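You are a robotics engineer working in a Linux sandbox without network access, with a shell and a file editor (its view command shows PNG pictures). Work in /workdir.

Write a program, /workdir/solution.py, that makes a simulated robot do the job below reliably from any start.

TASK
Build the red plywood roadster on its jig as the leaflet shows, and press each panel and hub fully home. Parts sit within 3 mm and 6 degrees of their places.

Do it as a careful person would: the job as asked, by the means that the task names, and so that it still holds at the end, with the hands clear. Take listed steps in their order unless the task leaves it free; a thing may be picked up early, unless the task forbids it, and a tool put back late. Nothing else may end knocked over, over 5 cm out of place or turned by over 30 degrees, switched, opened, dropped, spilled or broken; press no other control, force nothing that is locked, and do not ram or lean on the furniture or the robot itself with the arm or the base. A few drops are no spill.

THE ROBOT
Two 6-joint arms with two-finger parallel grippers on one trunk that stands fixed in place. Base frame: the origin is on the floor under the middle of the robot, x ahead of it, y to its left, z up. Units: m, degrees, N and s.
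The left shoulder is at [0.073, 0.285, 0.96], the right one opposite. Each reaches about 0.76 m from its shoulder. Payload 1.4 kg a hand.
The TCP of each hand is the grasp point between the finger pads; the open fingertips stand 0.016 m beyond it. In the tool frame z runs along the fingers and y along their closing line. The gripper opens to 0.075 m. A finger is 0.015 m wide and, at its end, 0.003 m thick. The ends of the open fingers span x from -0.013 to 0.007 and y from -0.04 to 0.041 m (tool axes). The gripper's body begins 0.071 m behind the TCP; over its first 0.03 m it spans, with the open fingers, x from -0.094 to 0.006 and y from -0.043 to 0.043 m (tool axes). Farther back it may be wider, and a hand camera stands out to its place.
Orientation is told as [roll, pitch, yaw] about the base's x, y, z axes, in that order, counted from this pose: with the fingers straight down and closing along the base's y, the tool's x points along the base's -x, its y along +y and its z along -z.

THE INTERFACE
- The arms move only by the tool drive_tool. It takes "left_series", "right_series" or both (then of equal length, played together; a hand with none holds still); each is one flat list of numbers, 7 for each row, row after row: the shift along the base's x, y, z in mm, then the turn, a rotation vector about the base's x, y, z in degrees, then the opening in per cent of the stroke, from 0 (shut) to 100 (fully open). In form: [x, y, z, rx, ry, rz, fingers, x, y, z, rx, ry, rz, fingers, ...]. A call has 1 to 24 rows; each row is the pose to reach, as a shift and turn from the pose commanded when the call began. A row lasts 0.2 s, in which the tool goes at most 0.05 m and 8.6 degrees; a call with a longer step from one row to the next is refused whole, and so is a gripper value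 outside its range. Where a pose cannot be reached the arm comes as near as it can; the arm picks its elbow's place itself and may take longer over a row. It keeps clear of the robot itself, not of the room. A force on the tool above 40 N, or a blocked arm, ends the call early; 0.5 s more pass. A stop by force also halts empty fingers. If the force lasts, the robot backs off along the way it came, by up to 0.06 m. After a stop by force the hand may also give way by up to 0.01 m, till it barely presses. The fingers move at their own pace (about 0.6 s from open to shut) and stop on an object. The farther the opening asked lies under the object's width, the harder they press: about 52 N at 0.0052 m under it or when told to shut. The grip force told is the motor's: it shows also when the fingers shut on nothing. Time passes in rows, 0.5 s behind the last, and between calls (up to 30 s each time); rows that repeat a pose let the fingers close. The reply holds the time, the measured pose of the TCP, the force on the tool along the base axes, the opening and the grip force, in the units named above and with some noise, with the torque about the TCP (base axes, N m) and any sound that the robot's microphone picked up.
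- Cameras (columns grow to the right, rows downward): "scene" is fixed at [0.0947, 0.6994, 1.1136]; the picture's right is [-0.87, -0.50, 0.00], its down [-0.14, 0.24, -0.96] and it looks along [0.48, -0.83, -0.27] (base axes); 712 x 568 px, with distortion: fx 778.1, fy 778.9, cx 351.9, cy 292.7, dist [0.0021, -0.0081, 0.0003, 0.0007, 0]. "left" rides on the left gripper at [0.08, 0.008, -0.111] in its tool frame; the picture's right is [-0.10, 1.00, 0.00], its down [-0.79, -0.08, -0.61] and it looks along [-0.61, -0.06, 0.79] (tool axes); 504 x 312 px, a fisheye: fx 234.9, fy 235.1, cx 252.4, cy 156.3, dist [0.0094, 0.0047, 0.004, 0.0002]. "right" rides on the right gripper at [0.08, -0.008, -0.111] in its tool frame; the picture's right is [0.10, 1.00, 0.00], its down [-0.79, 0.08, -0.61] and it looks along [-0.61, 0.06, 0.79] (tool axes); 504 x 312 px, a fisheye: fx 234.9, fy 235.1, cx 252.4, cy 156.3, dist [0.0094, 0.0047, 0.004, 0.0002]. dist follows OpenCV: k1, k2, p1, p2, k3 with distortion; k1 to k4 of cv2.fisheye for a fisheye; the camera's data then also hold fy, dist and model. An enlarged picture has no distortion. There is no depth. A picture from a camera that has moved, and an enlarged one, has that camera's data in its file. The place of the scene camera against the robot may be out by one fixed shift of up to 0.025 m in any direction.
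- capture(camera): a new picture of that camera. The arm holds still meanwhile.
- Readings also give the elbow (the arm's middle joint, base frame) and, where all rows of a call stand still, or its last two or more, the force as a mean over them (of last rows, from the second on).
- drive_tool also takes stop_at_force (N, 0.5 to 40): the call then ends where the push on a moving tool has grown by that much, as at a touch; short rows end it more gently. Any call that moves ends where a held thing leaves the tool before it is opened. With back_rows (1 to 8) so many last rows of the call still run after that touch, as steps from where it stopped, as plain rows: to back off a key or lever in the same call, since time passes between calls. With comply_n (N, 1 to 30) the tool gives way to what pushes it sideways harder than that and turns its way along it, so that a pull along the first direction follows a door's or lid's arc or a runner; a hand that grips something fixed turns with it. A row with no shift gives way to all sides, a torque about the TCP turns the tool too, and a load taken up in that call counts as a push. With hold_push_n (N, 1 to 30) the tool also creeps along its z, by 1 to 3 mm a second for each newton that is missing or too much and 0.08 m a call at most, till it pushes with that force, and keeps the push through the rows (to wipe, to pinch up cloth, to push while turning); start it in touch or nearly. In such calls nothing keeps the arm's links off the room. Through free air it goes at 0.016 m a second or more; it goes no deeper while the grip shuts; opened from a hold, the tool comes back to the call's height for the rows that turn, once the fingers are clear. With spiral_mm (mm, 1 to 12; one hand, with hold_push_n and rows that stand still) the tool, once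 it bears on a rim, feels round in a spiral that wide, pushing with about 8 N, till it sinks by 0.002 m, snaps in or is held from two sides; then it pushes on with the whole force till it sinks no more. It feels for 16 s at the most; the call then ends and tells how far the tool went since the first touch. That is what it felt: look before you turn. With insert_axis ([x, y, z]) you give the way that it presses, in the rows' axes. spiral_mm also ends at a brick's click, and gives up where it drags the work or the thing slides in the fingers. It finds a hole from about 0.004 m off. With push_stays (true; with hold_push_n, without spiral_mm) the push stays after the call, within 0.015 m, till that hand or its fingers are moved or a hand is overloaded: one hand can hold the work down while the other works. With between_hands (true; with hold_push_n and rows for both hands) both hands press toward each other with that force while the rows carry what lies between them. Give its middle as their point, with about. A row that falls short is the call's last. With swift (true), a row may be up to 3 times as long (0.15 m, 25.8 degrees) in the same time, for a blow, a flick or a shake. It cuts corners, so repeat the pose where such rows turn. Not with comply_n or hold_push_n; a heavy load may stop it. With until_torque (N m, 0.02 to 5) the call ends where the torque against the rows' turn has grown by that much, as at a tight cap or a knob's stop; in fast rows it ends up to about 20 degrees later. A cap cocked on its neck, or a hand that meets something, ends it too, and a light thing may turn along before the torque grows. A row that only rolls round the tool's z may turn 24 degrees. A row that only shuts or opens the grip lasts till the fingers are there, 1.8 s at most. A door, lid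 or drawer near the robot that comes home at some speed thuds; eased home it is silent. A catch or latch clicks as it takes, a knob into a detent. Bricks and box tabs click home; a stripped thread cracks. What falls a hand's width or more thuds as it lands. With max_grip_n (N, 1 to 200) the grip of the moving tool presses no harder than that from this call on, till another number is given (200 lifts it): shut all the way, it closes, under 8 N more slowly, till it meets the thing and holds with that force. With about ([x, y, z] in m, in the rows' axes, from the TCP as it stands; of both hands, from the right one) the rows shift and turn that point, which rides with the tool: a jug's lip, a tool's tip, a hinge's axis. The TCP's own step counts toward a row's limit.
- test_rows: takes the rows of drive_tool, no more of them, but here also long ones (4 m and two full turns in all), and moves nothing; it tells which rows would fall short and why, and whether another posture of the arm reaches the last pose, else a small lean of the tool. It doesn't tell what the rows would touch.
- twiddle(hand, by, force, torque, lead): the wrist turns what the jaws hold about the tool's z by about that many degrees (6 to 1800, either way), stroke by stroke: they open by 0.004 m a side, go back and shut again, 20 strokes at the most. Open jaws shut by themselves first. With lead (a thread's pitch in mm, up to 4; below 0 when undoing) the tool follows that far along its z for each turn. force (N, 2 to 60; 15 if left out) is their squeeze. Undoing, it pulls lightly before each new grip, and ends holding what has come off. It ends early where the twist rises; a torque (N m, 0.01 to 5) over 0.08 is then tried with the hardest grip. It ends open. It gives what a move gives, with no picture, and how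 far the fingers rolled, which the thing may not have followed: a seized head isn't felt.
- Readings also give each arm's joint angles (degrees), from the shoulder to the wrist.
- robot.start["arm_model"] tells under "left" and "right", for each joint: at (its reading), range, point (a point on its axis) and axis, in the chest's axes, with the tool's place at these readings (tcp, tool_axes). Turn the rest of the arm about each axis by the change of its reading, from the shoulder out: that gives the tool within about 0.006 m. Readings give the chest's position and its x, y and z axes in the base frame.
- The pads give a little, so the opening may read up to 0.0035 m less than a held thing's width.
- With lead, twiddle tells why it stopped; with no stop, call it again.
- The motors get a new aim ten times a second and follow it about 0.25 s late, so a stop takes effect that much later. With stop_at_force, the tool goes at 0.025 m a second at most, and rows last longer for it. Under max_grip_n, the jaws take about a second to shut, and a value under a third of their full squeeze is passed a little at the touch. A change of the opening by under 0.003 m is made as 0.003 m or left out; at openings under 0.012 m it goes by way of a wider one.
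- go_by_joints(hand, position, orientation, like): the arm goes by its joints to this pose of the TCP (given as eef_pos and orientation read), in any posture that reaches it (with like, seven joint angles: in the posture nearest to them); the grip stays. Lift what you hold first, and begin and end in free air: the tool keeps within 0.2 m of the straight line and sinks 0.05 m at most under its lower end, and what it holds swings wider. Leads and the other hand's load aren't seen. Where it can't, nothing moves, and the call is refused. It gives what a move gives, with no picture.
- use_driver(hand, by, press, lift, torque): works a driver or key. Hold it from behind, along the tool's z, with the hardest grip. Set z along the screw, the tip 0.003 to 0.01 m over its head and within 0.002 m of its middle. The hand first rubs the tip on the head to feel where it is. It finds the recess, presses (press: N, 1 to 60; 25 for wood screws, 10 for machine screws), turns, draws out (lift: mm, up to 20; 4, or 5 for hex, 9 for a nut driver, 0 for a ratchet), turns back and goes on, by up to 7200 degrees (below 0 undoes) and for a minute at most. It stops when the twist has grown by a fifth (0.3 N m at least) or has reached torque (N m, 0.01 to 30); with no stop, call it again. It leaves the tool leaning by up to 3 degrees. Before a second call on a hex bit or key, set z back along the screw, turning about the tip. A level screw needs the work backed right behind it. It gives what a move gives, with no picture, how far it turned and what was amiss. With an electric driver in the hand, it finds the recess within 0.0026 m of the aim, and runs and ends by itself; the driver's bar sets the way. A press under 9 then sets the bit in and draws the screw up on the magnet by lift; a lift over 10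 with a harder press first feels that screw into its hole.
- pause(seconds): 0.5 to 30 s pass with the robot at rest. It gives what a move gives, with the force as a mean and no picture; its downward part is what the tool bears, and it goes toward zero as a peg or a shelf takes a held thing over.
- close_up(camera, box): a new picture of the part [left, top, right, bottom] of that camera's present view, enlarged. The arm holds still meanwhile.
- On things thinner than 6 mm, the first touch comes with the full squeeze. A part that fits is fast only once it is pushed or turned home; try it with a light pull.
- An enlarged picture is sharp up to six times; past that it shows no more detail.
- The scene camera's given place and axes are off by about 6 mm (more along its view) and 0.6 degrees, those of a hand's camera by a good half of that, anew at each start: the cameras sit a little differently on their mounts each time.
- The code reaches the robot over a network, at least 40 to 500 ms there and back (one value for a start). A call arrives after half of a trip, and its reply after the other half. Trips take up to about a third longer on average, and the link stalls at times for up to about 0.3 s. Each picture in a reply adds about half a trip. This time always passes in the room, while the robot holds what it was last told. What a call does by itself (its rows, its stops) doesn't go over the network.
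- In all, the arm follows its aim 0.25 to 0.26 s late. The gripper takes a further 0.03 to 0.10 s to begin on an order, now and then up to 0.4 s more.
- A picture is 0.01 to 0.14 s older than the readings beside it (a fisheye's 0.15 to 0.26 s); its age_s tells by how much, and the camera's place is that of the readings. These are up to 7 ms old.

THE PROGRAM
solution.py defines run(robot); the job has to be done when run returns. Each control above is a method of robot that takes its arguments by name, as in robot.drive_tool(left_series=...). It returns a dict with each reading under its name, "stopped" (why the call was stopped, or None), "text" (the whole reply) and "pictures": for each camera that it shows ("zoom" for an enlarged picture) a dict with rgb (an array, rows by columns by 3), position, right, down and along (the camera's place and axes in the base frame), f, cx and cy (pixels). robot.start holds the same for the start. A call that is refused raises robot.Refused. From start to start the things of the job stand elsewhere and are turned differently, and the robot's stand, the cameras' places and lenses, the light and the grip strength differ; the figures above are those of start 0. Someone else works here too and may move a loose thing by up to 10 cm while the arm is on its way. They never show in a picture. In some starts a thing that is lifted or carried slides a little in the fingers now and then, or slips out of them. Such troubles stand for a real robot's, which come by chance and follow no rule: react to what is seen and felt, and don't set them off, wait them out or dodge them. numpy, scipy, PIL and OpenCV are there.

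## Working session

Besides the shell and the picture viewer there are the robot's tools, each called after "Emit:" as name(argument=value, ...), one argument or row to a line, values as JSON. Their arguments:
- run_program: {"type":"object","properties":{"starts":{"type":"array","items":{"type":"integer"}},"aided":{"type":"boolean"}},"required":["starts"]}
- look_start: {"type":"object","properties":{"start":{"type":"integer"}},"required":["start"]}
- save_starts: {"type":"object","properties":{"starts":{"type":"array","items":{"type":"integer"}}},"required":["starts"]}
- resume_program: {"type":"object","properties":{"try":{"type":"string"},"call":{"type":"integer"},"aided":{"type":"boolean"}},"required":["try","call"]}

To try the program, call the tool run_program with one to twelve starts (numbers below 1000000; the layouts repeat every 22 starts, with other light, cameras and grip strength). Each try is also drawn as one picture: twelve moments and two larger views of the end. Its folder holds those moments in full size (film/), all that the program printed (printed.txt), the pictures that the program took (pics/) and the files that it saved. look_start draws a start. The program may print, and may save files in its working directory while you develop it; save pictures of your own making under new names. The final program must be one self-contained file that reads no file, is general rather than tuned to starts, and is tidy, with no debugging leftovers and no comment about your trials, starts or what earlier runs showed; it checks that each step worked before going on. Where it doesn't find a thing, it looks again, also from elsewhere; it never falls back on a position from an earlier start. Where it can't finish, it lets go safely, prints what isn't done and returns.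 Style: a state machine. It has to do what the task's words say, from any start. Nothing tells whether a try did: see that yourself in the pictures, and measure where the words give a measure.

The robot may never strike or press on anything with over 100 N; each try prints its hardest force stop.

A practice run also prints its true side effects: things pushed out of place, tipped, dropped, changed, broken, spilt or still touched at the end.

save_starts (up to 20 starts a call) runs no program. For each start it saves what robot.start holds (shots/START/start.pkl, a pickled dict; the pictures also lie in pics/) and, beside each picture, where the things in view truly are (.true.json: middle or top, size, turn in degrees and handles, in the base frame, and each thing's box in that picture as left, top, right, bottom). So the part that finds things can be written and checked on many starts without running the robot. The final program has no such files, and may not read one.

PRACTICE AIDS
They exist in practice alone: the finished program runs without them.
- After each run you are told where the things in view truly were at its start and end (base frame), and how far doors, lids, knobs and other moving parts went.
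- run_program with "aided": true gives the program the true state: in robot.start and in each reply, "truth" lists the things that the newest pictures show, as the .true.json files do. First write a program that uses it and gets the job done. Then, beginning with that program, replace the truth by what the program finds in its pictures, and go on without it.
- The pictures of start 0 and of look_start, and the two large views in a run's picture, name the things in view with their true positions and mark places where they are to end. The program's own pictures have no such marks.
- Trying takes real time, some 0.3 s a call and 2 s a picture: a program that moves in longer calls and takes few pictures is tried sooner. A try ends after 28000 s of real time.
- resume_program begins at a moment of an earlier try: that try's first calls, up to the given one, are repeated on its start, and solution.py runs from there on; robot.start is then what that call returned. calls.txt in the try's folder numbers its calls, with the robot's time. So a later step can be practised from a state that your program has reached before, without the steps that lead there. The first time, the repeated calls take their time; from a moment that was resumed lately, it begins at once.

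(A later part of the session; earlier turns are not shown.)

```bash
cd /workdir && cat src/40_vision* src/45_search* src/50_world* src/55_kin*
```

```text
# ------------------------------------------------------------------------------------------------------------ vision

def tones(rgb):
    """Brightness and two colour ratios, on a scale that shade and colour cast only shift."""
    red, green, blue = np.moveaxis(np.log(np.maximum(rgb, 0) + 12.0), -1, 0)
    return np.stack([(red + green + blue) * 0.25, red - green, (blue - green) * 0.8], -1)


def agreement(seen, expected):
    """From 0 to 1: how well a change of tones across an edge agrees with the expected one."""
    seen_size, expected_size = norm(seen) + 1e-6, norm(expected) + 1e-6
    cosine = np.sum(seen * expected, -1) / (seen_size * expected_size)
    ratio = np.minimum(np.minimum(seen_size / expected_size * 1.8, expected_size / seen_size * 2.5), 1)
    return np.clip((cosine - 0.2) / 0.65, 0, 1) * ratio


class View:
    """A picture, with the camera that took it."""

    def __init__(self, picture, camera):
        self.camera = camera
        self.rgb = cv2.GaussianBlur(np.asarray(picture["rgb"], np.float32), (0, 0), 0.7)
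        self.size = np.array(self.rgb.shape[1::-1])
        self.focal = np.array([picture["f"], picture.get("fy", picture["f"])])
        self.centre = np.array([picture["cx"], picture["cy"]]) - 0.5
        self.bend = np.r_[np.asarray(picture["dist"])[::-1], 1] if picture.get("model") == "fisheye" else None

    def project(self, points):
        local = apply(inverse(self.camera.pose), points)
        if self.bend is None:
            return self.centre + self.focal * local[..., :2] / np.maximum(local[..., 2:], 1)
        angle = np.arctan2(norm(local[..., :2]), local[..., 2])[..., None]
        return self.centre + self.focal * unit(local[..., :2]) * angle * np.polyval(self.bend, angle ** 2)

    def rays(self, pixels):
        flat = (pixels - self.centre) / self.focal
        if self.bend is None:
            local = unit(np.c_[flat, np.ones(len(flat))])
        else:
            angle = radius = norm(flat)[:, None]
            for _ in range(5):
                angle = radius / np.polyval(self.bend, np.minimum(angle, 1.4) ** 2)
            local = np.c_[unit(flat) * np.sin(angle), np.cos(angle)]
        return local @ self.camera.pose[:3, :3].T

    def shows(self, pixels, margin=4):
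        inside = (pixels > margin).all(-1) & (pixels < self.size - 1 - margin).all(-1)
        return inside if self.bend is None else inside & (norm((pixels - self.centre) / self.focal) < 1.05)

    def sample(self, pixels, picture=None):
        pixels = pixels.astype(np.float32)
        return cv2.remap(self.rgb if picture is None else picture, pixels[..., 0], pixels[..., 1], cv2.INTER_LINEAR,
                         borderMode=cv2.BORDER_REPLICATE)


class Outline:
    """Points on the edges of some bodies that a view should show, with the change of tones expected across each."""

    def __init__(self, view, scene, bodies, gap=2.0, fine=False, cell=4):
        origin = view.camera.pose[:3, 3]
        kept = [body.shape.sharp | (not fine) for body in bodies]
        points = np.vstack([apply(body.pose, body.shape.points[keep]) for body, keep in zip(bodies, kept)])
        tangents = np.vstack([body.shape.tangents[keep] @ body.pose[:3, :3].T for body, keep in zip(bodies, kept)])
        owners = np.repeat(np.arange(len(bodies)), [keep.sum() for keep in kept])
        pixels = view.project(points)
        chosen = np.flatnonzero(view.shows(pixels))
        rays = points[chosen] - origin
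        chosen = chosen[cast(scene, origin, unit(rays))[0] > norm(rays) - 0.4]
        along = view.project(points[chosen] + tangents[chosen]) - pixels[chosen]
        across = unit(along)[:, ::-1] * (1, -1)
        keys = np.c_[pixels[chosen] // cell, np.round(np.arctan2(across[:, 1], across[:, 0]) % np.pi * 1.5)]
        first = np.unique(keys, axis=0, return_index=True)[1]
        chosen, across = chosen[first], across[first]

        offsets = np.array([-1.25, -0.4, 0.4, 1.25]) * gap
        probes = pixels[chosen, None] + offsets[:, None] * across[:, None]
        _, colour, normal, _ = cast(scene, origin, view.rays(probes.reshape(-1, 2)))
        tone = tones(shaded(colour, normal)).reshape(-1, 4, 3)
        step = tone[:, 2] - tone[:, 1]
        clutter = norm(tone[:, 0] - tone[:, 1]) + norm(tone[:, 3] - tone[:, 2])
        good = (norm(step) > 0.2) & (clutter < 0.5 * norm(step)) & (colour.reshape(-1, 4) != NOTHING).all(1)
        if not any(body.shape.slabs[0].face == HAND for body in bodies):
            good &= (colour.reshape(-1, 4) != HAND).all(1)
        chosen = chosen[good]

        self.view, self.gap = view, gap
        self.points, self.pixels, self.owners = points[chosen], pixels[chosen], owners[chosen]
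        self.across, self.step = across[good], step[good]
        self.weights = np.clip(norm(self.step) / 0.7, 0, 1)
        self.slopes = np.stack([view.project(self.points + axis) - self.pixels for axis in (X, Y, Z)], -1)

    def flow(self, pivot):
        """How each point moves in the picture when the bodies shift and turn about the pivot."""
        return np.concatenate([self.slopes, np.radians(np.cross((self.points - pivot)[:, None], self.slopes))], -1)

    def search(self, reach, count=4):
        """Finds the likeliest edges in the picture within reach of each point: their offsets and agreements."""
        margin = int(np.ceil(self.gap)) + 1
        steps = np.arange(-reach - margin, reach + margin + 1)
        line = self.pixels[:, None] + steps[:, None] * self.across[:, None]
        along = self.across[:, None, ::-1] * (1, -1)
        profile = sum(self.view.sample(line + side * along) for side in (-1, 0, 1)) / 3
        slope = norm(np.gradient(profile, axis=1))
        before, here, after = (slope[:, margin + k:len(steps) - margin + k] for k in (-1, 0, 1))
        tone, span = tones(profile), margin - 1
        seen = tone[:, margin + span:len(steps) - margin + span] - tone[:, margin - span:-margin - span]
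        score = agreement(seen, self.step[:, None]) * ((here >= before) & (here > after))
        score *= self.view.shows(line[:, margin:-margin], 2)
        offset = steps[margin:-margin] + np.clip(0.5 * (after - before) / (2 * here - before - after + 1e-6), -1, 1)
        best = np.argsort(-score, axis=1)[:, :count]
        self.offsets, self.scores = np.take_along_axis(offset, best, 1), np.take_along_axis(score, best, 1)
        return self

    def matches(self, tolerance):
        return (self.scores * np.exp(-0.5 * (self.offsets / tolerance) ** 2)).max(1)


def settle(outlines, pivot, doubt, done, start, widths):
    """The motion that brings outlines onto the edges found, given the doubt about a pose already moved by done."""
    rows = np.vstack([np.einsum("ni,nij->nj", outline.across, outline.flow(pivot)) for outline in outlines])
    offsets, scores, weights = (np.concatenate([getattr(outline, name) for outline in outlines])
                                for name in ("offsets", "scores", "weights"))
    prior, motion = np.linalg.inv(doubt), start
    worth = weights * min(0.5, 60 / weights.sum())
    for width in widths:
        misses = offsets - (rows @ motion)[:, None]
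        belief = scores * np.exp(-0.5 * (misses / width) ** 2)
        belief *= (worth / (belief.sum(1) + 0.15) / (0.5 * width) ** 2)[:, None]
        information = rows.T @ (rows * belief.sum(1)[:, None]) + prior
        motion = motion + np.linalg.solve(information, rows.T @ (belief * misses).sum(1) - prior @ (motion + done))
    misses = offsets - (rows @ motion)[:, None]
    quality = np.average((scores * np.exp(-0.5 * (misses / 1.2) ** 2)).max(1), weights=weights)
    return motion, quality, np.linalg.inv(information)


def first_guesses(outline, pivot, doubt, count):
    """Motions under which a whole outline lies on like edges of the picture, searched as wide as the doubt goes."""
    view, chosen = outline.view, np.random.default_rng(0).permutation(len(outline.pixels))[:260]
    flow, across, weights = outline.flow(pivot)[chosen], outline.across[chosen], outline.weights[chosen]
    mean = flow.mean(0)
    scatter = mean @ doubt @ mean.T
    gain = doubt @ mean.T @ np.linalg.inv(scatter)
    rest = doubt - gain @ mean @ doubt
    draws = np.random.default_rng(1).multivariate_normal(np.zeros(6), rest, 16, check_valid="ignore")
    strain = np.sqrt(np.mean(np.einsum("nij,kj->kni", flow, draws) ** 2))
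    reach = 2.6 * np.sqrt(np.diag(scatter)) + 2
    stride = max(1.5, reach.max() / 18)
    draws = np.vstack([np.zeros(6), draws[:int(np.clip(8 * (strain / stride - 0.5), 0, 16))]])
    grid = np.stack(np.meshgrid(*[np.arange(-r, r + stride, stride) for r in reach]), -1).reshape(-1, 2)
    distance = np.einsum("ni,ij,nj->n", grid, np.linalg.inv(scatter + np.eye(2)), grid)
    grid, distance = grid[distance < 9], distance[distance < 9]
    tone, span = tones(cv2.GaussianBlur(view.rgb, (0, 0), 0.45 * stride)), max(1.5, 0.9 * stride)
    found = []
    for draw in draws:
        pixels = (outline.pixels[chosen] + flow @ draw)[:, None] + grid
        seen = view.sample(pixels + span * across[:, None], tone) - view.sample(pixels - span * across[:, None], tone)
        score = weights @ agreement(seen, outline.step[chosen, None]) / weights.sum() - 0.004 * distance
        for _ in range(3):
            best = score.argmax()
            found.append((score[best], draw + gain @ grid[best]))
            score[norm(grid - grid[best]) < 2.5 * stride] = -1
    found.sort(key=lambda guess: -guess[0])
    return [motion for _, motion in found[:count]], stride


class Fit:
    """How well bodies matched a picture, on how much edge, and the doubt that is left."""

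    def __init__(self, quality=0.0, support=0.0, doubt=None):
        self.quality, self.support, self.doubt = quality, support, doubt


def align(views, scene, bodies, move, pivot, doubt, guesses=3):
    """Matches bodies to views. move(pose) is to displace the bodies against the cameras by that pose."""

    def outlines(reach, fine):
        found = [Outline(view, scene, bodies, 1.5 if view.bend is not None else 2.0, fine) for view in views]
        return [outline.search(reach) for outline in found if len(outline.pixels) > 5]

    def refine(done, reach, widths, fine):
        found = outlines(reach, fine)
        if not found:
            return done, Fit()
        motion, quality, left = settle(found, pivot, doubt, done, np.zeros(6), widths)
        move(twist(motion, pivot))
        return done + motion, Fit(quality, sum(outline.weights.sum() for outline in found), left)

    found = outlines(2, False)
    if not found:
        return Fit()
    starts, stride = first_guesses(max(found, key=lambda outline: len(outline.pixels)), pivot, doubt, guesses)
    width = max(2.5, 1.3 * stride)
    trials = []
    for start in starts:
        move(twist(start, pivot))
        done, fit = refine(start, int(2.5 * width), np.geomspace(width, 1.2, 14), False)
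        move(inverse(twist(done - start, pivot) @ twist(start, pivot)))
        trials.append((fit.quality - 0.004 * done @ np.linalg.solve(doubt, done), done))
        if fit.quality > 0.72:
            break
    done = max(trials, key=lambda trial: trial[0])[1]
    move(twist(done, pivot))
    done, fit = refine(done, 6, np.geomspace(2.5, 1.0, 10), False)
    return refine(done, 3, np.geomspace(1.3, 0.8, 6), all(view.bend is None for view in views))[1]


# ------------------------------------------------------------------------------------------------------------ search

CELL, REGION = 3.0, (270, 840, -620, 620)


def colour_map(view, scene, height):
    """A map of the level at a height over the bare table, seen from above: which surface each cell looks like."""
    xs, ys = np.arange(REGION[0], REGION[1], CELL), np.arange(REGION[2], REGION[3], CELL)
    points = np.stack(np.meshgrid(xs, ys, [height], indexing="ij"), -1)[:, :, 0]
    pixels = view.project(points)
    origin = view.camera.pose[:3, 3]
    shown = view.shows(pixels)
    shown[shown] = cast(scene, origin, unit(points[shown] - origin))[1] == TABLE
    tone = tones(view.sample(pixels))
    nominal = tones(COLOURS)
    tone -= np.median(tone[shown & (tone[..., 1] < -0.3)], 0) * (1, 0, 0) - nominal[TABLE] * (1, 0, 0)
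    kinds = np.array([TABLE, PALE, BEECH, BURNT, RED, BLACK, WHITE])
    nearest = kinds[norm((tone[:, :, None] - nominal[kinds]) * (0.7, 1, 1)).argmin(-1)]
    nearest[tone[..., 1] < -0.35] = TABLE
    cloth = cv2.erode((view.shows(pixels) & (tone[..., 1] < -0.35)).astype(np.uint8), np.ones((3, 3)))
    top = cv2.fillConvexPoly(np.zeros_like(cloth), cv2.convexHull(cv2.findNonZero(cloth)), 1) > 0
    return np.where(shown & top, nearest, NOTHING)


def places(colours, size, inside, outside, count):
    """The likeliest poses on the table of a rectangle, by the worth of each colour inside it and round it."""
    worth = np.zeros((2, len(COLOURS)), np.float32)
    for row, values in zip(worth, (inside, outside)):
        row[list(values)] = list(values.values())
    layers = np.dstack([worth[0][colours], worth[1][colours]])
    side = int(np.hypot(*colours.shape))
    inner = tuple(int(length / CELL) | 1 for length in size[::-1])
    outer = tuple(length + 8 for length in inner)
    found = []
    for yaw in range(0, 180, 6):
        matrix = cv2.getRotationMatrix2D((colours.shape[1] / 2, colours.shape[0] / 2), -yaw, 1)
        matrix[:, 2] += (side - colours.shape[1]) / 2, (side - colours.shape[0]) / 2
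        turned = cv2.warpAffine(layers, matrix, (side, side))
        within, around = cv2.blur(turned, inner), cv2.blur(turned[..., 1], outer)
        share = np.prod(inner) / np.prod(outer)
        score = within[..., 0] + 0.6 * (around - share * within[..., 1]) / (1 - share)
        for _ in range(count):
            _, best, _, spot = cv2.minMaxLoc(score)
            column, row = cv2.invertAffineTransform(matrix) @ (*spot, 1)
            found.append((best, REGION[0] + row * CELL, REGION[2] + column * CELL, yaw))
            cv2.circle(score, spot, min(inner), -9, -1)
    chosen = []
    for score, x, y, yaw in sorted(found, reverse=True):
        if score > 0.3 and all(np.hypot(x - other[0], y - other[1]) > 0.6 * min(size) for other in chosen):
            chosen.append((x, y, yaw))
    return [shift(x, y, TABLE_HEIGHT) @ turn(yaw * Z) for x, y, yaw in chosen[:count]]


class Look:
    """What a thing looks like from above: a rectangle at a height, and the worth of each colour in and round it."""

    def __init__(self, size, height, base, support, inside, outside):
        self.size, self.height, self.base, self.support = size, TABLE_HEIGHT + height, base, support
        self.inside, self.outside = {TABLE: -1, **inside}, {TABLE: 1, **outside}


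LOOKS = {
    "chassis": Look((236, 72), FLOOR_HEIGHT, FLOOR_HEIGHT, 120, {PALE: 1, WHITE: 0.6, BEECH: 0.3, BURNT: 0.3},
                    {PALE: -1, WHITE: -1, BEECH: 0.3, BURNT: 0.3}),
    "wheel rack": Look((112, 220), 16, 0, 150, {BEECH: 1, BURNT: 0.9, PALE: 0.5, BLACK: 0.9}, {BEECH: -0.5}),
    "panel rack": Look((104, 210), 18, 0, 200, {BEECH: 1, BURNT: 0.9, PALE: 0.6, RED: 0.5, BLACK: 0.5}, {BEECH: -0.5}),
    "side rack": Look((70, 260), 18, 0, 150, {RED: 1.6, BEECH: 0.7, BURNT: 0.6, PALE: 0.3},
                      {BEECH: -0.5, RED: -0.5, WHITE: -0.3}),
    "engine cover": Look((89, 56), 20, STAND_HEIGHT + 3, 45, {RED: 1, WHITE: 1, PALE: 0.5, BURNT: 0.2},
                         {RED: -1, WHITE: -1, BEECH: -0.5}),
    "rear deck": Look((80, 56), 20, STAND_HEIGHT + 3, 45, {RED: 1, BLACK: 0.6, BURNT: 0.4},
                      {RED: -1, WHITE: -1, BEECH: -0.5}),
}
# ------------------------------------------------------------------------------------------------------------- world

class World:
    """The bodies known so far, with one covariance over the errors of their poses, each in the body's own frame."""

    def __init__(self):
        self.bodies, self.covariance = [], np.zeros((0, 0))
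        self.table = self.add(Body("table", SHAPES["table"]))

    @property
    def scene(self):
        return [body for body in self.bodies if body.shape is not None]

    def add(self, body, shifts=0, turns=0):
        self.bodies.append(body)
        self.covariance = np.pad(self.covariance, (0, 6))
        self.blur(body, shifts, turns)
        return body

    def remove(self, body):
        for child in self.carried(body):
            self.remove(child)
        self.covariance = np.delete(np.delete(self.covariance, self.rows(body), 0), self.rows(body), 1)
        self.bodies.remove(body)

    def carried(self, carrier):
        return [body for body in self.bodies if body.carrier is carrier]

    def rows(self, body):
        start = 6 * self.bodies.index(body)
        return slice(start, start + 6)

    def blur(self, body, shifts, turns, keep=1.0):
        """Adds doubt about a body's pose along and about its own axes, keeping a share of what was known."""
        rows = self.rows(body)
        self.covariance[rows] *= keep
        self.covariance[:, rows] *= keep
        self.covariance[rows, rows] += spread(shifts, turns)

    def put(self, body, carrier, pose, shifts, turns):
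        body.carrier = carrier
        body.pose = pose
        self.blur(body, shifts, turns, keep=0)

    def effect(self, body, pivot):
        """How the errors of a body and its carriers move the body, as a motion about the pivot."""
        matrix = np.zeros((6, len(self.covariance)))
        while body is not None:
            axes, lever = body.pose[:3, :3], pivot - body.pose[:3, 3]
            matrix[:, self.rows(body)] = np.block([[axes, np.radians(np.cross(axes.T, lever).T)], [0 * axes, axes]])
            body = body.carrier
        return matrix

    def doubt(self, body, against, pivot):
        link = self.effect(body, pivot) - self.effect(against, pivot)
        return link @ self.covariance @ link.T + spread(0.05, 0.02), link

    def match(self, views, anchor, bodies=None):
        """Matches a body, or some that it carries, to views from one camera. Nothing is changed yet."""
        bodies, camera = bodies or [anchor], views[0].camera
        local, pivot = anchor.local, np.mean([body.middle for body in bodies], 0)

        def move(pose):
            anchor.pose = pose @ anchor.pose

        fit = align(views, self.scene, bodies, move, pivot, self.doubt(anchor, camera, pivot)[0])
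        fit.anchor, fit.camera, fit.pivot, fit.seen = anchor, camera, pivot, inverse(camera.pose) @ anchor.pose
        anchor.local = local
        return fit

    def accept(self, fit):
        """Shares out what a match has shown among all the poses that were in doubt."""
        doubt, link = self.doubt(fit.anchor, fit.camera, fit.pivot)
        gain = self.covariance @ link.T @ np.linalg.inv(doubt)
        about = shift(fit.pivot)
        for _ in range(3):
            motion = difference(fit.camera.pose @ fit.seen @ inverse(fit.anchor.pose) @ about, about)
            for body, error in zip(self.bodies, (gain @ motion).reshape(-1, 6)):
                if error.any():
                    body.local = body.local @ shift(error[:3]) @ turn(error[3:])
        self.covariance -= gain @ (doubt - fit.doubt) @ gain.T
        self.covariance = (self.covariance + self.covariance.T) / 2
# -------------------------------------------------------------------------------------------------------- kinematics

SIDES = {"left": 1, "right": -1}
LOWEST, HIGHEST = np.array([-148, -88, 2, -88, 2, -118.0]), np.array([173, 118, 175, 88, 178, 118.0])
SHOULDER, UPPER_ARM, FOREARM, WRIST, TOOL = np.array([60, 300, 960.0]), 264, (245, 0, 60), 74, (166.3, 0, -44)
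STRAIGHT = np.degrees(np.arctan2(FOREARM[2], FOREARM[0]))
FLANGE = frame(-Z, Y, TOOL)
DOWN = frame(-X, Y)


def links(side, joints):
    """The poses of an arm's six joints, and of its TCP."""
    swing = shift(SHOULDER * (1, side, 1)) @ turn(-side * joints[0] * Z)
    shoulder = swing @ shift(20, 0, 0) @ turn(joints[1] * Y)
    elbow = shoulder @ shift(0, 0, UPPER_ARM) @ turn((joints[2] - 90) * Y)
    pitch = elbow @ shift(FOREARM) @ turn(joints[3] * Y)
    yaw = pitch @ shift(WRIST, 0, 0) @ turn(side * (joints[4] - 90) * Z)
    roll = yaw @ turn(-side * joints[5] * X)
    return np.array([swing, shoulder, elbow, pitch, yaw, roll, roll @ FLANGE])


def forward(side, joints):
    return links(side, joints)[-1]


def jacobian(side, joints, point):
    """The shift of a point that rides with the tool, and its turn, for one degree of each joint."""
    poses = links(side, joints)[:6]
    axes = poses[np.arange(6), :3, [2, 1, 1, 1, 2, 0]] * np.array([-side, 1, 1, 1, side, -side])[:, None]
    return np.c_[np.radians(np.cross(axes, point - poses[:, :3, 3])), axes].T


def backward(side, poses):
    """The joints for one pose or many, NaN where the arm is too short."""
    across, along, position = poses[..., :3, 0], poses[..., :3, 2], poses[..., :3, 3]
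    x, y, z = np.moveaxis(position - TOOL[0] * along + TOOL[2] * across - SHOULDER * (1, side, 1), -1, 0)
    swing = np.arctan2(y, x)
    out = np.stack([np.cos(swing), np.sin(swing), 0 * swing], -1)
    aside = np.cross(Z, out)
    yaw = np.arcsin(np.clip(np.sum(along * aside, -1), -1, 1))
    pitch = (np.arctan2(-along[..., 2], np.sum(along * out, -1)) + np.pi / 2) % (2 * np.pi) - np.pi / 2
    radius, height = np.hypot(x, y) - 20 - WRIST * np.cos(pitch), z + WRIST * np.sin(pitch)
    length = norm(FOREARM)
    cosine = (radius ** 2 + height ** 2 - UPPER_ARM ** 2 - length ** 2) / (2 * UPPER_ARM * length)
    bend = np.arccos(np.where(np.abs(cosine) < 1, cosine, np.nan))
    lean = np.arctan2(radius, height) - np.arctan2(length * np.sin(bend), UPPER_ARM + length * cosine)
    up = out * np.sin(pitch)[..., None] + Z * np.cos(pitch)[..., None]
    roll = np.arctan2(np.sum(poses[..., :3, 1] * up, -1), -np.sum(across * up, -1))
    joints = np.stack([-side * swing, lean, bend, pitch - lean - bend, side * yaw, -side * roll], -1)
    return np.degrees(joints) + (0, 0, STRAIGHT, 90 - STRAIGHT, 90, 0)


def slack(joints):
    """How many degrees the joints are from a limit, a stretched elbow or a folded wrist."""
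    margins = np.minimum(joints - LOWEST, HIGHEST - joints) - (0, 0, STRAIGHT + 4, 0, 10, 0)
    return np.nan_to_num(margins.min(-1), nan=-99)
```

```bash
cd /workdir && cat src/60_arm* src/70_planner*
```

```text
# --------------------------------------------------------------------------------------------------------------- arm

STROKE, ROW_TIME, ROW_SHIFT, ROW_TURN, ROWS = 75.0, 0.2, 48.0, 8.3, 24
STIFFNESS = np.radians([80, 80, 80, 10, 10, 10]) * 1000
PULSE_GAIN = np.array([0.9, 1.0, 1.0, 0.7, 0.7, 0.7])
PULSE_NOISE = np.array([0.08, 0.14, 0.14, 0.11, 0.11, 0.11])


class Trouble(Exception):
    """A step did not work out."""


def camera_pose(picture):
    down = unit(np.asarray(picture["down"], float))
    return frame(unit(np.cross(down, picture["along"])), down, np.asarray(picture["position"]) * 1000)


class Hand:
    """The solid parts of a gripper and its camera, riding on a frame."""

    def __init__(self, tool, side):
        self.tool = tool
        self.fingers = [Body(name, SHAPES[name], carrier=tool) for name in ("finger", "thumb")]
        self.bodies = self.fingers + [Body("palm", SHAPES["palm"], carrier=tool),
                                      Body("mount", SHAPES["mount"], shift(0, 8 * side, 0), tool)]

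    def spread(self, opening):
        for finger, sign in zip(self.fingers, (1, -1)):
            finger.local = shift(0, sign * opening / 2, 0)

    def at(self, pose, opening):
        self.tool.pose = pose
        self.spread(opening)
        return self.bodies


class Arm:
    """One arm, steered joint by joint. A joint stays behind its aim by a lag, and starts only beyond a threshold."""

    def __init__(self, rig, name):
        self.rig, self.world, self.name, self.side = rig, rig.world, name, SIDES[name]
        start = rig.robot.start
        self.reading = self.world.add(Body("reading", None, self.read_pose(start)))
        self.tool = self.world.add(Body("tool", None, carrier=self.reading), 4, 2.5)
        self.mount = inverse(self.reading.pose) @ camera_pose(start["pictures"][name])
        self.camera = self.world.add(Body("camera", None, self.mount, self.tool), 3, 0.35)
        self.lens = View(start["pictures"][name], self.camera)
        self.jaws = self.world.add(Body("jaws", None, carrier=self.tool))
        self.hand, self.ghost = Hand(self.jaws, self.side), Hand(Body("ghost", None), self.side)
        for body in self.hand.bodies[:3]:
            self.world.add(body)
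        self.joints = self.aim = np.delete(start[name + "_joint angles"], 2)
        self.lags = np.array([[0.35, 1.5, 0.8, 1.3, 0.8, 0.8], [0.35, 1.5, 1.3, 1.3, 0.8, 0.8]])
        self.thresholds = self.lags + 0.1
        self.opening, self.in_step = STROKE, False
        self.read(start)

    def read_pose(self, reply):
        pose = shift(np.asarray(reply[self.name + "_eef_pos"]) * 1000)
        pose[:3, :3] = Rotation.from_euler("xyz", reply[self.name + "_orientation"], degrees=True).as_matrix()
        return pose @ DOWN

    def read(self, reply):
        joints = np.delete(reply[self.name + "_joint angles"], 2)
        travel = np.sqrt(norm(joints - self.joints) / 60)
        self.world.blur(self.tool, 3.0 * travel, 1.0 * travel)
        self.joints, self.reading.local = joints, self.read_pose(reply)
        self.force = np.asarray(reply.get(self.name + "_mean force", reply[self.name + "_force"]), float)
        self.width = reply[self.name + "_grip_width"] * 1000
        self.hand.spread(self.width)

    @property
    def load(self):
        return [body for body in self.world.carried(self.tool) if body.shape is not None]

    def joints_for(self, pose, body=None):
        """The joints that bring the tool, or a body that it carries, to a pose."""
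        return backward(self.side, pose @ inverse((body or self.tool).pose) @ self.reading.pose)

    def tool_at(self, joints):
        return forward(self.side, joints) @ self.tool.local

    def leaning(self, joints, senses):
        """The aim that keeps joints moving each in its sense, or at rest where the sense is 0."""
        return joints + (self.lags[0] * (senses + 1) + self.lags[1] * (senses - 1)) / 2

    def send(self, aims, **options):
        """Plays aims, one a row, with more rows between those that lie far apart."""
        dense = []
        for start, end in zip([self.aim] + list(aims), aims):
            step = difference(forward(self.side, end), forward(self.side, start))
            count = int(1.1 * max(norm(step[:3]) / ROW_SHIFT, norm(step[3:]) / ROW_TURN)) + 1
            dense += list(np.linspace(start, end, count + 1)[1:])
        for first in range(0, len(dense), ROWS):
            origin, batch = forward(self.side, self.aim), dense[first:first + ROWS]
            rows = [np.r_[difference(forward(self.side, aim), origin), 100 * self.opening / STROKE] for aim in batch]
            reply = self.rig.call("drive_tool", **{self.name + "_series": np.ravel(rows).tolist()}, **options)
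            self.aim = batch[-1]
            if reply["stopped"] or "out of reach" in reply["text"]:
                self.aim, self.in_step = self.joints, False
                raise Trouble(f"the {self.name} arm stopped: {reply['stopped'] or reply['text'].splitlines()[0]}")

    def synchronise(self):
        """Makes the aim known again, at the start and after a call that was cut short."""
        pose = forward(self.side, self.joints)
        angles = Rotation.from_matrix((pose @ DOWN)[:3, :3]).as_euler("xyz", degrees=True)
        self.aim = self.joints
        self.rig.call("go_by_joints", hand=self.name, position=(pose[:3, 3] / 1000).tolist(),
                      orientation=angles.tolist(), like=np.insert(self.joints, 2, 0).tolist())
        self.in_step = True

    def grip(self, opening):
        self.opening = float(np.clip(opening, 0, STROKE))
        self.send([self.aim] * 4)

    def glide(self, path):
        """Follows a path of joints, one a row, leading each joint by its lag."""
        path = np.vstack([self.joints, path])
        moving = np.ptp(path, axis=0) > 0.25
        path = np.where(moving, path, self.joints)
        senses = np.clip(np.diff(path, axis=0) / 0.02, -1, 1)
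        aims = [self.leaning(path[0], 0.8 * senses[0])] + list(self.leaning(path[1:], senses))
        self.send(aims + [aims[-1]] * 3 + [self.leaning(path[-1], 0)] * 2)
        learnt = np.flatnonzero((np.abs(senses[-1]) == 1) & (np.ptp(path, axis=0) > 1))
        rows = (senses[-1, learnt] < 0).astype(int)
        missing = ((path[-1] - self.joints) * senses[-1])[learnt]
        self.lags[rows, learnt] = np.clip(self.lags[rows, learnt] + 0.5 * np.clip(missing, -0.6, 0.6), -0.5, 3)

    def move(self, goal, body=None, speed=60):
        """Takes the tool, or a body that it carries, along a straight line to a pose."""
        start = (body or self.tool).pose
        step = difference(goal, start)
        count = int(max(norm(step[:3]), 3 * norm(step[3:])) / (speed * ROW_TIME)) + 2
        path = self.joints_for(np.array([moved(start, step * k / count) for k in range(count + 1)]), body)
        if slack(path[1:]).min() < -3:
            raise Trouble(f"the {self.name} arm cannot reach that far")
        self.glide(path[1:] - path[0] + self.joints)

    def nudge(self, steps):
        """Moves some joints a little, by a short pulse beyond their thresholds."""
        start, senses, columns = self.joints, np.sign(steps), np.arange(6)
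        rows, rest = (senses < 0).astype(int), self.leaning(start + steps, 0)
        pulse = np.where(senses, start + senses * self.thresholds[rows, columns] + steps / PULSE_GAIN, rest)
        self.send([pulse, pulse, rest, rest])
        missing = (start + steps - self.joints) * senses
        missing += 0.08 * (np.abs(self.joints - start) < 0.05) * np.abs(senses)
        self.thresholds[rows, columns] = np.clip(self.thresholds[rows, columns] + 0.5 * missing, 0, self.lags.max(0) + 1)

    def servo(self, goal, tolerance, body=None, tries=8):
        """Nudges as few joints as will do till a pose is met within a tolerance, which is given as a covariance."""
        body, scale = body or self.tool, np.linalg.cholesky(np.linalg.inv(tolerance)).T
        for attempt in range(tries + 1):
            error = scale @ difference(goal, body.pose)
            if norm(error) < 1 or attempt == tries:
                return norm(error)
            effects, options = scale @ jacobian(self.side, self.joints, body.pose[:3, 3]), []
            for chosen in map(np.array, itertools.product((False, True), repeat=6)):
                if chosen.any():
                    matrix, steps = effects[:, chosen], np.zeros(6)
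                    steps[chosen] = np.linalg.solve(matrix.T @ matrix + 0.02 * np.eye(chosen.sum()), matrix.T @ error)
                    noise = np.sum((matrix * (PULSE_NOISE + 0.1 * np.abs(steps))[chosen]) ** 2)
                    options.append((norm(error - effects @ steps) ** 2 + 0.6 * noise + 0.02 * chosen.sum(), steps))
            self.nudge(np.clip(min(options, key=lambda option: option[0])[1], -3, 3))

    def view(self, points=None):
        """A new picture: the whole of it, or enlarged round some points."""
        if points is None:
            picture = self.rig.call("capture", camera=self.name)["pictures"][self.name]
        else:
            pixels = np.clip(self.lens.project(points), 0, self.lens.size)
            half = np.clip(np.ptp(pixels, axis=0).max() / 2 + 10, 42, 130)
            middle = np.clip((pixels.min(0) + pixels.max(0)) / 2, half, self.lens.size - half)
            box = np.round(np.r_[middle - half, middle + half]).astype(int).tolist()
            picture = self.rig.call("close_up", camera=self.name, box=box)["pictures"]["zoom"]
        self.reading.local = camera_pose(picture) @ inverse(self.mount)
        return View(picture, self.camera)


class Rig:
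    """The robot with its two arms."""

    def __init__(self, robot, world):
        self.robot, self.world = robot, world
        self.arms = [Arm(self, name) for name in SIDES]

    def other(self, arm):
        return self.arms[arm is self.arms[0]]

    def call(self, control, **arguments):
        try:
            reply = getattr(self.robot, control)(**arguments)
        except self.robot.Refused as refusal:
            raise Trouble(f"{control} was refused: {refusal}") from None
        if "time" in reply:
            for arm in self.arms:
                arm.read(reply)
        return reply
# ----------------------------------------------------------------------------------------------------------- planner

FINGERTIP = 16.0


class Place:
    """Where a part belongs on the car. It goes in along way, first touches at entry mm from home, is guided on all
    sides from guided mm on, and may be let go at loose mm."""

    def __init__(self, name, kind, position, way, entry, guided, loose, flips=(), spins=1):
        self.name, self.kind, self.way, self.entry, self.guided, self.loose = name, kind, way, entry, guided, loose
        self.poses = [shift(*position) @ turn(180 * flip) @ turn(360 * k / spins * Y)
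                      for flip in (0 * Z, *flips) for k in range(spins)]


def leaflet():
    """The places in the order of the leaflet's steps; within a step, the tail's come first."""
    corners = [(f"{end} {hand}", x, side) for end, x in zip(("rear", "front"), AXLES[::-1])
               for hand, side in SIDES.items()]
    return ([Place(f"{hand} side", "side", (0, side * TRACK, 0), -Z, 20, 9, 4) for hand, side in SIDES.items()]
            + [Place("rear wall", "wall", (REAR_WALL_X, 0, 0), -Z, 36, 14, 8, [Z]),
               Place("front wall", "wall", (FRONT_WALL_X, 0, 0), -Z, 36, 14, 8, [Z]),
               Place("tailboard", "tailboard", (TAILBOARD_X, 0, 0), -Z, 36, 14, 8),
               Place("radiator", "radiator", (RADIATOR_X, 0, 0), -Z, 36, 14, 8),
               Place("rear deck", "rear deck", (76, 0, 47), -Z, 8, 6, 2),
               Place("engine cover", "engine cover", (-69.5, 0, 47), -Z, 8, 6, 2),
               Place("windscreen", "windscreen", (WINDSCREEN_X, 0, 0), -Z, 40, 18, 8)]
            + [Place(f"{name} wheel", "wheel", (x, side * 47.2, AXLE_HEIGHT), -side * Y, 15.3, 13, 4, [Z], 36)
               for name, x, side in corners]
            + [Place(f"{name} hub", "hub", (x, side * 53.4, AXLE_HEIGHT), -side * Y, 9.1, 7.5, 6.2, [Z], 2)
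               for name, x, side in corners])


class Grasp:
    """A pose of the tool in a part's frame, with the part's width there and the opening to come at it with."""

    def __init__(self, pose, width, play, cost):
        self.pose, self.width, self.opening, self.cost = pose, width, min(width + 2 * play, STROKE), cost


def grasps(spot, axis, width, depth, play, cost=0.0, about=-Z, angles=range(-70, 71, 5)):
    """The grasps that close along an axis on a spot, with the fingertips by a depth beyond it."""
    for angle, sign in itertools.product(angles, (1, -1)):
        along = apply(turn(angle * axis), about)
        pose = frame(np.cross(sign * axis, along), sign * axis, spot) @ shift(-1, 0, depth - FINGERTIP)
        yield Grasp(pose, width, play, cost)


def rim_grasps(radius, depth, slants):
    for angle in range(0, 360, 30):
        out = apply(turn(angle * Y), Z)
        for slant in slants:
            yield from grasps(radius * out, Y, 6, depth, 6, abs(slant) / 60, -out, [slant])


def panel_grasps(tab):
    return [*grasps((0, 0, 48.5), Y, 2 * tab, 3, 6), *grasps((0, 0, 43), X, 6, 5, 6, 1.0, angles=range(-60, 61, 15))]


def side_grasps():
    found = [grasp for x in (-85, -70, -54, 61, 75, 88)
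             for grasp in grasps((x, 0, 28), Y, 6, 5, 6, abs(x) / 80, angles=range(-60, 61, 10))]
    for first, second in itertools.pairwise(STATIONS):
        middle = (first + second) / 2
        found += grasps((middle, 0, 30), X, second - first - 6.4, 5, 1.6, 1.5 + abs(middle) / 80)
    return found


def cover_grasps(middle, end):
    askew = [grasp for skew in (-32, -24, -16, -8, 8, 16, 24, 32)
             for grasp in grasps((middle, 0, 0), apply(turn(skew * Z), Y), 56 + abs(skew) / 2, 4, 6, 2 + abs(skew) / 12)]
    return [*grasps((middle, 0, 0), Y, 56, 4, 6), *grasps((middle, 0, 0), Y, 56, 4, 6, about=Z), *askew,
            *grasps((end, 0, 0), Z, 6, 5, 6, 1.0, -np.sign(end) * X, range(-60, 61, 20))]


GRASPS = {
    "side": side_grasps(),
    "wall": panel_grasps(15),
    "radiator": panel_grasps(10),
    "tailboard": panel_grasps(6),
    "windscreen": [*grasps((0, 0, 73), Y, 67.5, 3, 6), *grasps((0, 0, 80), X, 6, 4, 6, 0.5, angles=range(-60, 61, 15))],
    "engine cover": cover_grasps(2, -38),
    "rear deck": cover_grasps(-1, 33),
    "wheel": list(rim_grasps(21, 5, range(-55, 56, 5))),
    "hub": list(rim_grasps(9.5, 3.5, range(-60, 61, 5))),
}


def posture_cost(joints, tools):
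    """How awkward postures are: near a limit, with the wrist folded or with the fingers far from upright."""
    margin = slack(joints)
    tilt = np.degrees(np.arccos(np.clip(-tools[..., 2, 2], -1, 1)))
    cost = 25 / np.maximum(margin + 2, 1) + ((joints[..., 4] - 90) / 45) ** 2 + (tilt / 50) ** 2
    return np.where(margin > 1, cost, np.inf)


class Hold:
    """An arm's grasp on a part at a pose."""

    def __init__(self, arm, grasp, pose, cost):
        self.arm, self.grasp, self.pose, self.cost = arm, grasp, pose, cost


class Site:
    """Where a part is to be held: at any of some poses, with room for the hand at some offsets from there."""

    def __init__(self, poses, offsets, obstacles, play=np.inf):
        self.poses, self.offsets, self.obstacles, self.play = np.array(poses), offsets, obstacles, play
        self.gaps = {}

    def costs(self, arm, choices):
        tools = self.poses @ np.array([grasp.pose for grasp in choices])[:, None]
        return np.max([posture_cost(backward(arm.side, shift(offset) @ tools), tools) for offset in self.offsets], 0)

    def crowding(self, arm, grasp, pose):
        tool = pose @ grasp.pose
        key = arm.name, np.round(tool + 0.0123, 1).tobytes()
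        if key not in self.gaps:
            gap, opening = 6.0, min(grasp.opening, grasp.width + 2 * self.play)
            for offset in self.offsets:
                gap = clearance(arm.ghost.at(shift(offset) @ tool, opening), self.obstacles, gap)
            self.gaps[key] = gap
        return 4 / (self.gaps[key] + 0.7) if self.gaps[key] > 0.3 else np.inf

    def holds(self, arm, choices, count, source=None):
        """The best holds here; given a source with one pose, only with grasps that also serve there."""
        costs = self.costs(arm, choices) + [[grasp.cost] for grasp in choices]
        costs = costs + source.costs(arm, choices) if source else costs
        found, tried, taken = [], len(self.gaps), set()
        for index in np.argsort(costs, axis=None)[:np.isfinite(costs).sum()]:
            row, column = divmod(index, len(self.poses))
            if len(self.gaps) > tried + 300 or len(found) >= count and costs[row, column] > found[count - 1].cost - 0.6:
                break
            grasp, pose = choices[row], self.poses[column]
            if row in taken:
                continue
            cost = costs[row, column] + (source.crowding(arm, grasp, source.poses[0]) if source else 0)
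            cost += self.crowding(arm, grasp, pose) if np.isfinite(cost) else 0
            if np.isfinite(cost):
                taken.add(row)
                found = sorted(found + [Hold(arm, grasp, pose, cost)], key=lambda hold: hold.cost)
        return found[:count]


def meeting_poses():
    turns = Rotation.random(3000, random_state=0).as_matrix()
    spots = np.array(list(itertools.product((390, 440, 490), (-60, 0, 60), (910, 950))), float)
    poses = np.tile(np.eye(4), (len(turns), 1, 1))
    poses[:, :3, :3], poses[:, :3, 3] = turns, spots[np.arange(len(poses)) % len(spots)]
    return poses


MEETING_POSES, HANDOVER_COST, BACK_OFF = meeting_poses(), 3.0, 50.0


def meeting(part, given, taken, obstacles):
    """The best hold in the air for one arm to take a part from the other, if the two grasps leave each other room."""
    pair, gap = (given, taken), 20.0
    for backs in ((0, 0), (0, 20), (20, 0), (0, BACK_OFF), (BACK_OFF, 0)):
        gap = clearance(*[hold.arm.ghost.at(hold.grasp.pose @ shift(0, 0, -back), hold.grasp.opening)
                          for hold, back in zip(pair, backs)], gap)
    if gap < 6:
        return None
    poses = MEETING_POSES @ shift(-(given.grasp.pose[:3, 3] + taken.grasp.pose[:3, 3]) / 2)
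    costs = 40 / gap + sum(Site(poses, [0 * Z], []).costs(hold.arm, [hold.grasp])[0] for hold in pair)
    for index in np.argsort(costs)[:min(12, np.isfinite(costs).sum())]:
        bones, bodies, free = [], [Body(part.name, part.shape, poses[index])], True
        for hold in pair:
            tool = poses[index] @ hold.grasp.pose
            free &= slack(backward(hold.arm.side, tool @ shift(0, 0, -BACK_OFF))) > 5
            joints = links(hold.arm.side, backward(hold.arm.side, tool))[2:5, :3, 3]
            bones.append(np.vstack([np.linspace(a, b, 8) for a, b in itertools.pairwise(joints)]))
            bodies += hold.arm.ghost.at(tool, hold.grasp.opening)
        if free and norm(bones[0][:, None] - bones[1]).min() > 130 and clearance(bodies, obstacles, 30) >= 30:
            return Hold(taken.arm, taken.grasp, poses[index], costs[index] + HANDOVER_COST)
    return None


def route_cost(route):
    return sum(hold.cost for hold in route) if route and all(route) else np.inf


def handovers(part, starts, ends, obstacles, limit=40):
    """Routes from some holds to others of the other arm, over a meeting in the air."""

    def promise(pair):
        first, second = (apply(hold.grasp.pose, (-30, 0, -60)) for hold in pair)
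        return pair[0].cost + pair[1].cost + ((max(norm(first - second), 1) - 170) / 45) ** 2

    pairs = sorted(itertools.product(starts, ends), key=promise)
    routes = [[start, meeting(part, start, end, obstacles), end] for start, end in pairs[:limit]]
    return sorted(filter(all, routes), key=route_cost)


def best_route(rig, part, source, target, held=None):
    """The holds by which a part gets from its source, or from a present hold, to its target."""
    choices, routes = GRASPS[part.name], []
    for arm in [held.arm] if held else rig.arms:
        for end in target.holds(arm, [held.grasp] if held else choices, 1, source):
            routes.append([held or Hold(arm, end.grasp, part.pose, 0), end])
    for steps, bar in ((1, 11), (2, 30)):
        if min(map(route_cost, routes), default=np.inf) < bar:
            break
        for arm in [held.arm] if held else rig.arms:
            starts, other = [held] if held else source.holds(arm, choices, 8), rig.other(arm)
            ends = target.holds(other if steps == 1 else arm, choices, 60) if starts else []
            if steps == 1:
                routes += handovers(part, starts, ends, target.obstacles)[:1]
            elif ends:
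                middles = [Hold(other, grasp, None, grasp.cost) for grasp in choices[::max(1, len(choices) // 150) | 1]]
                for first in handovers(part, starts, middles, target.obstacles)[:5]:
                    for second in handovers(part, first[2:], ends, target.obstacles, 15)[:1]:
                        routes.append(first[:2] + second[1:])
    return min(routes, key=route_cost, default=None)
```

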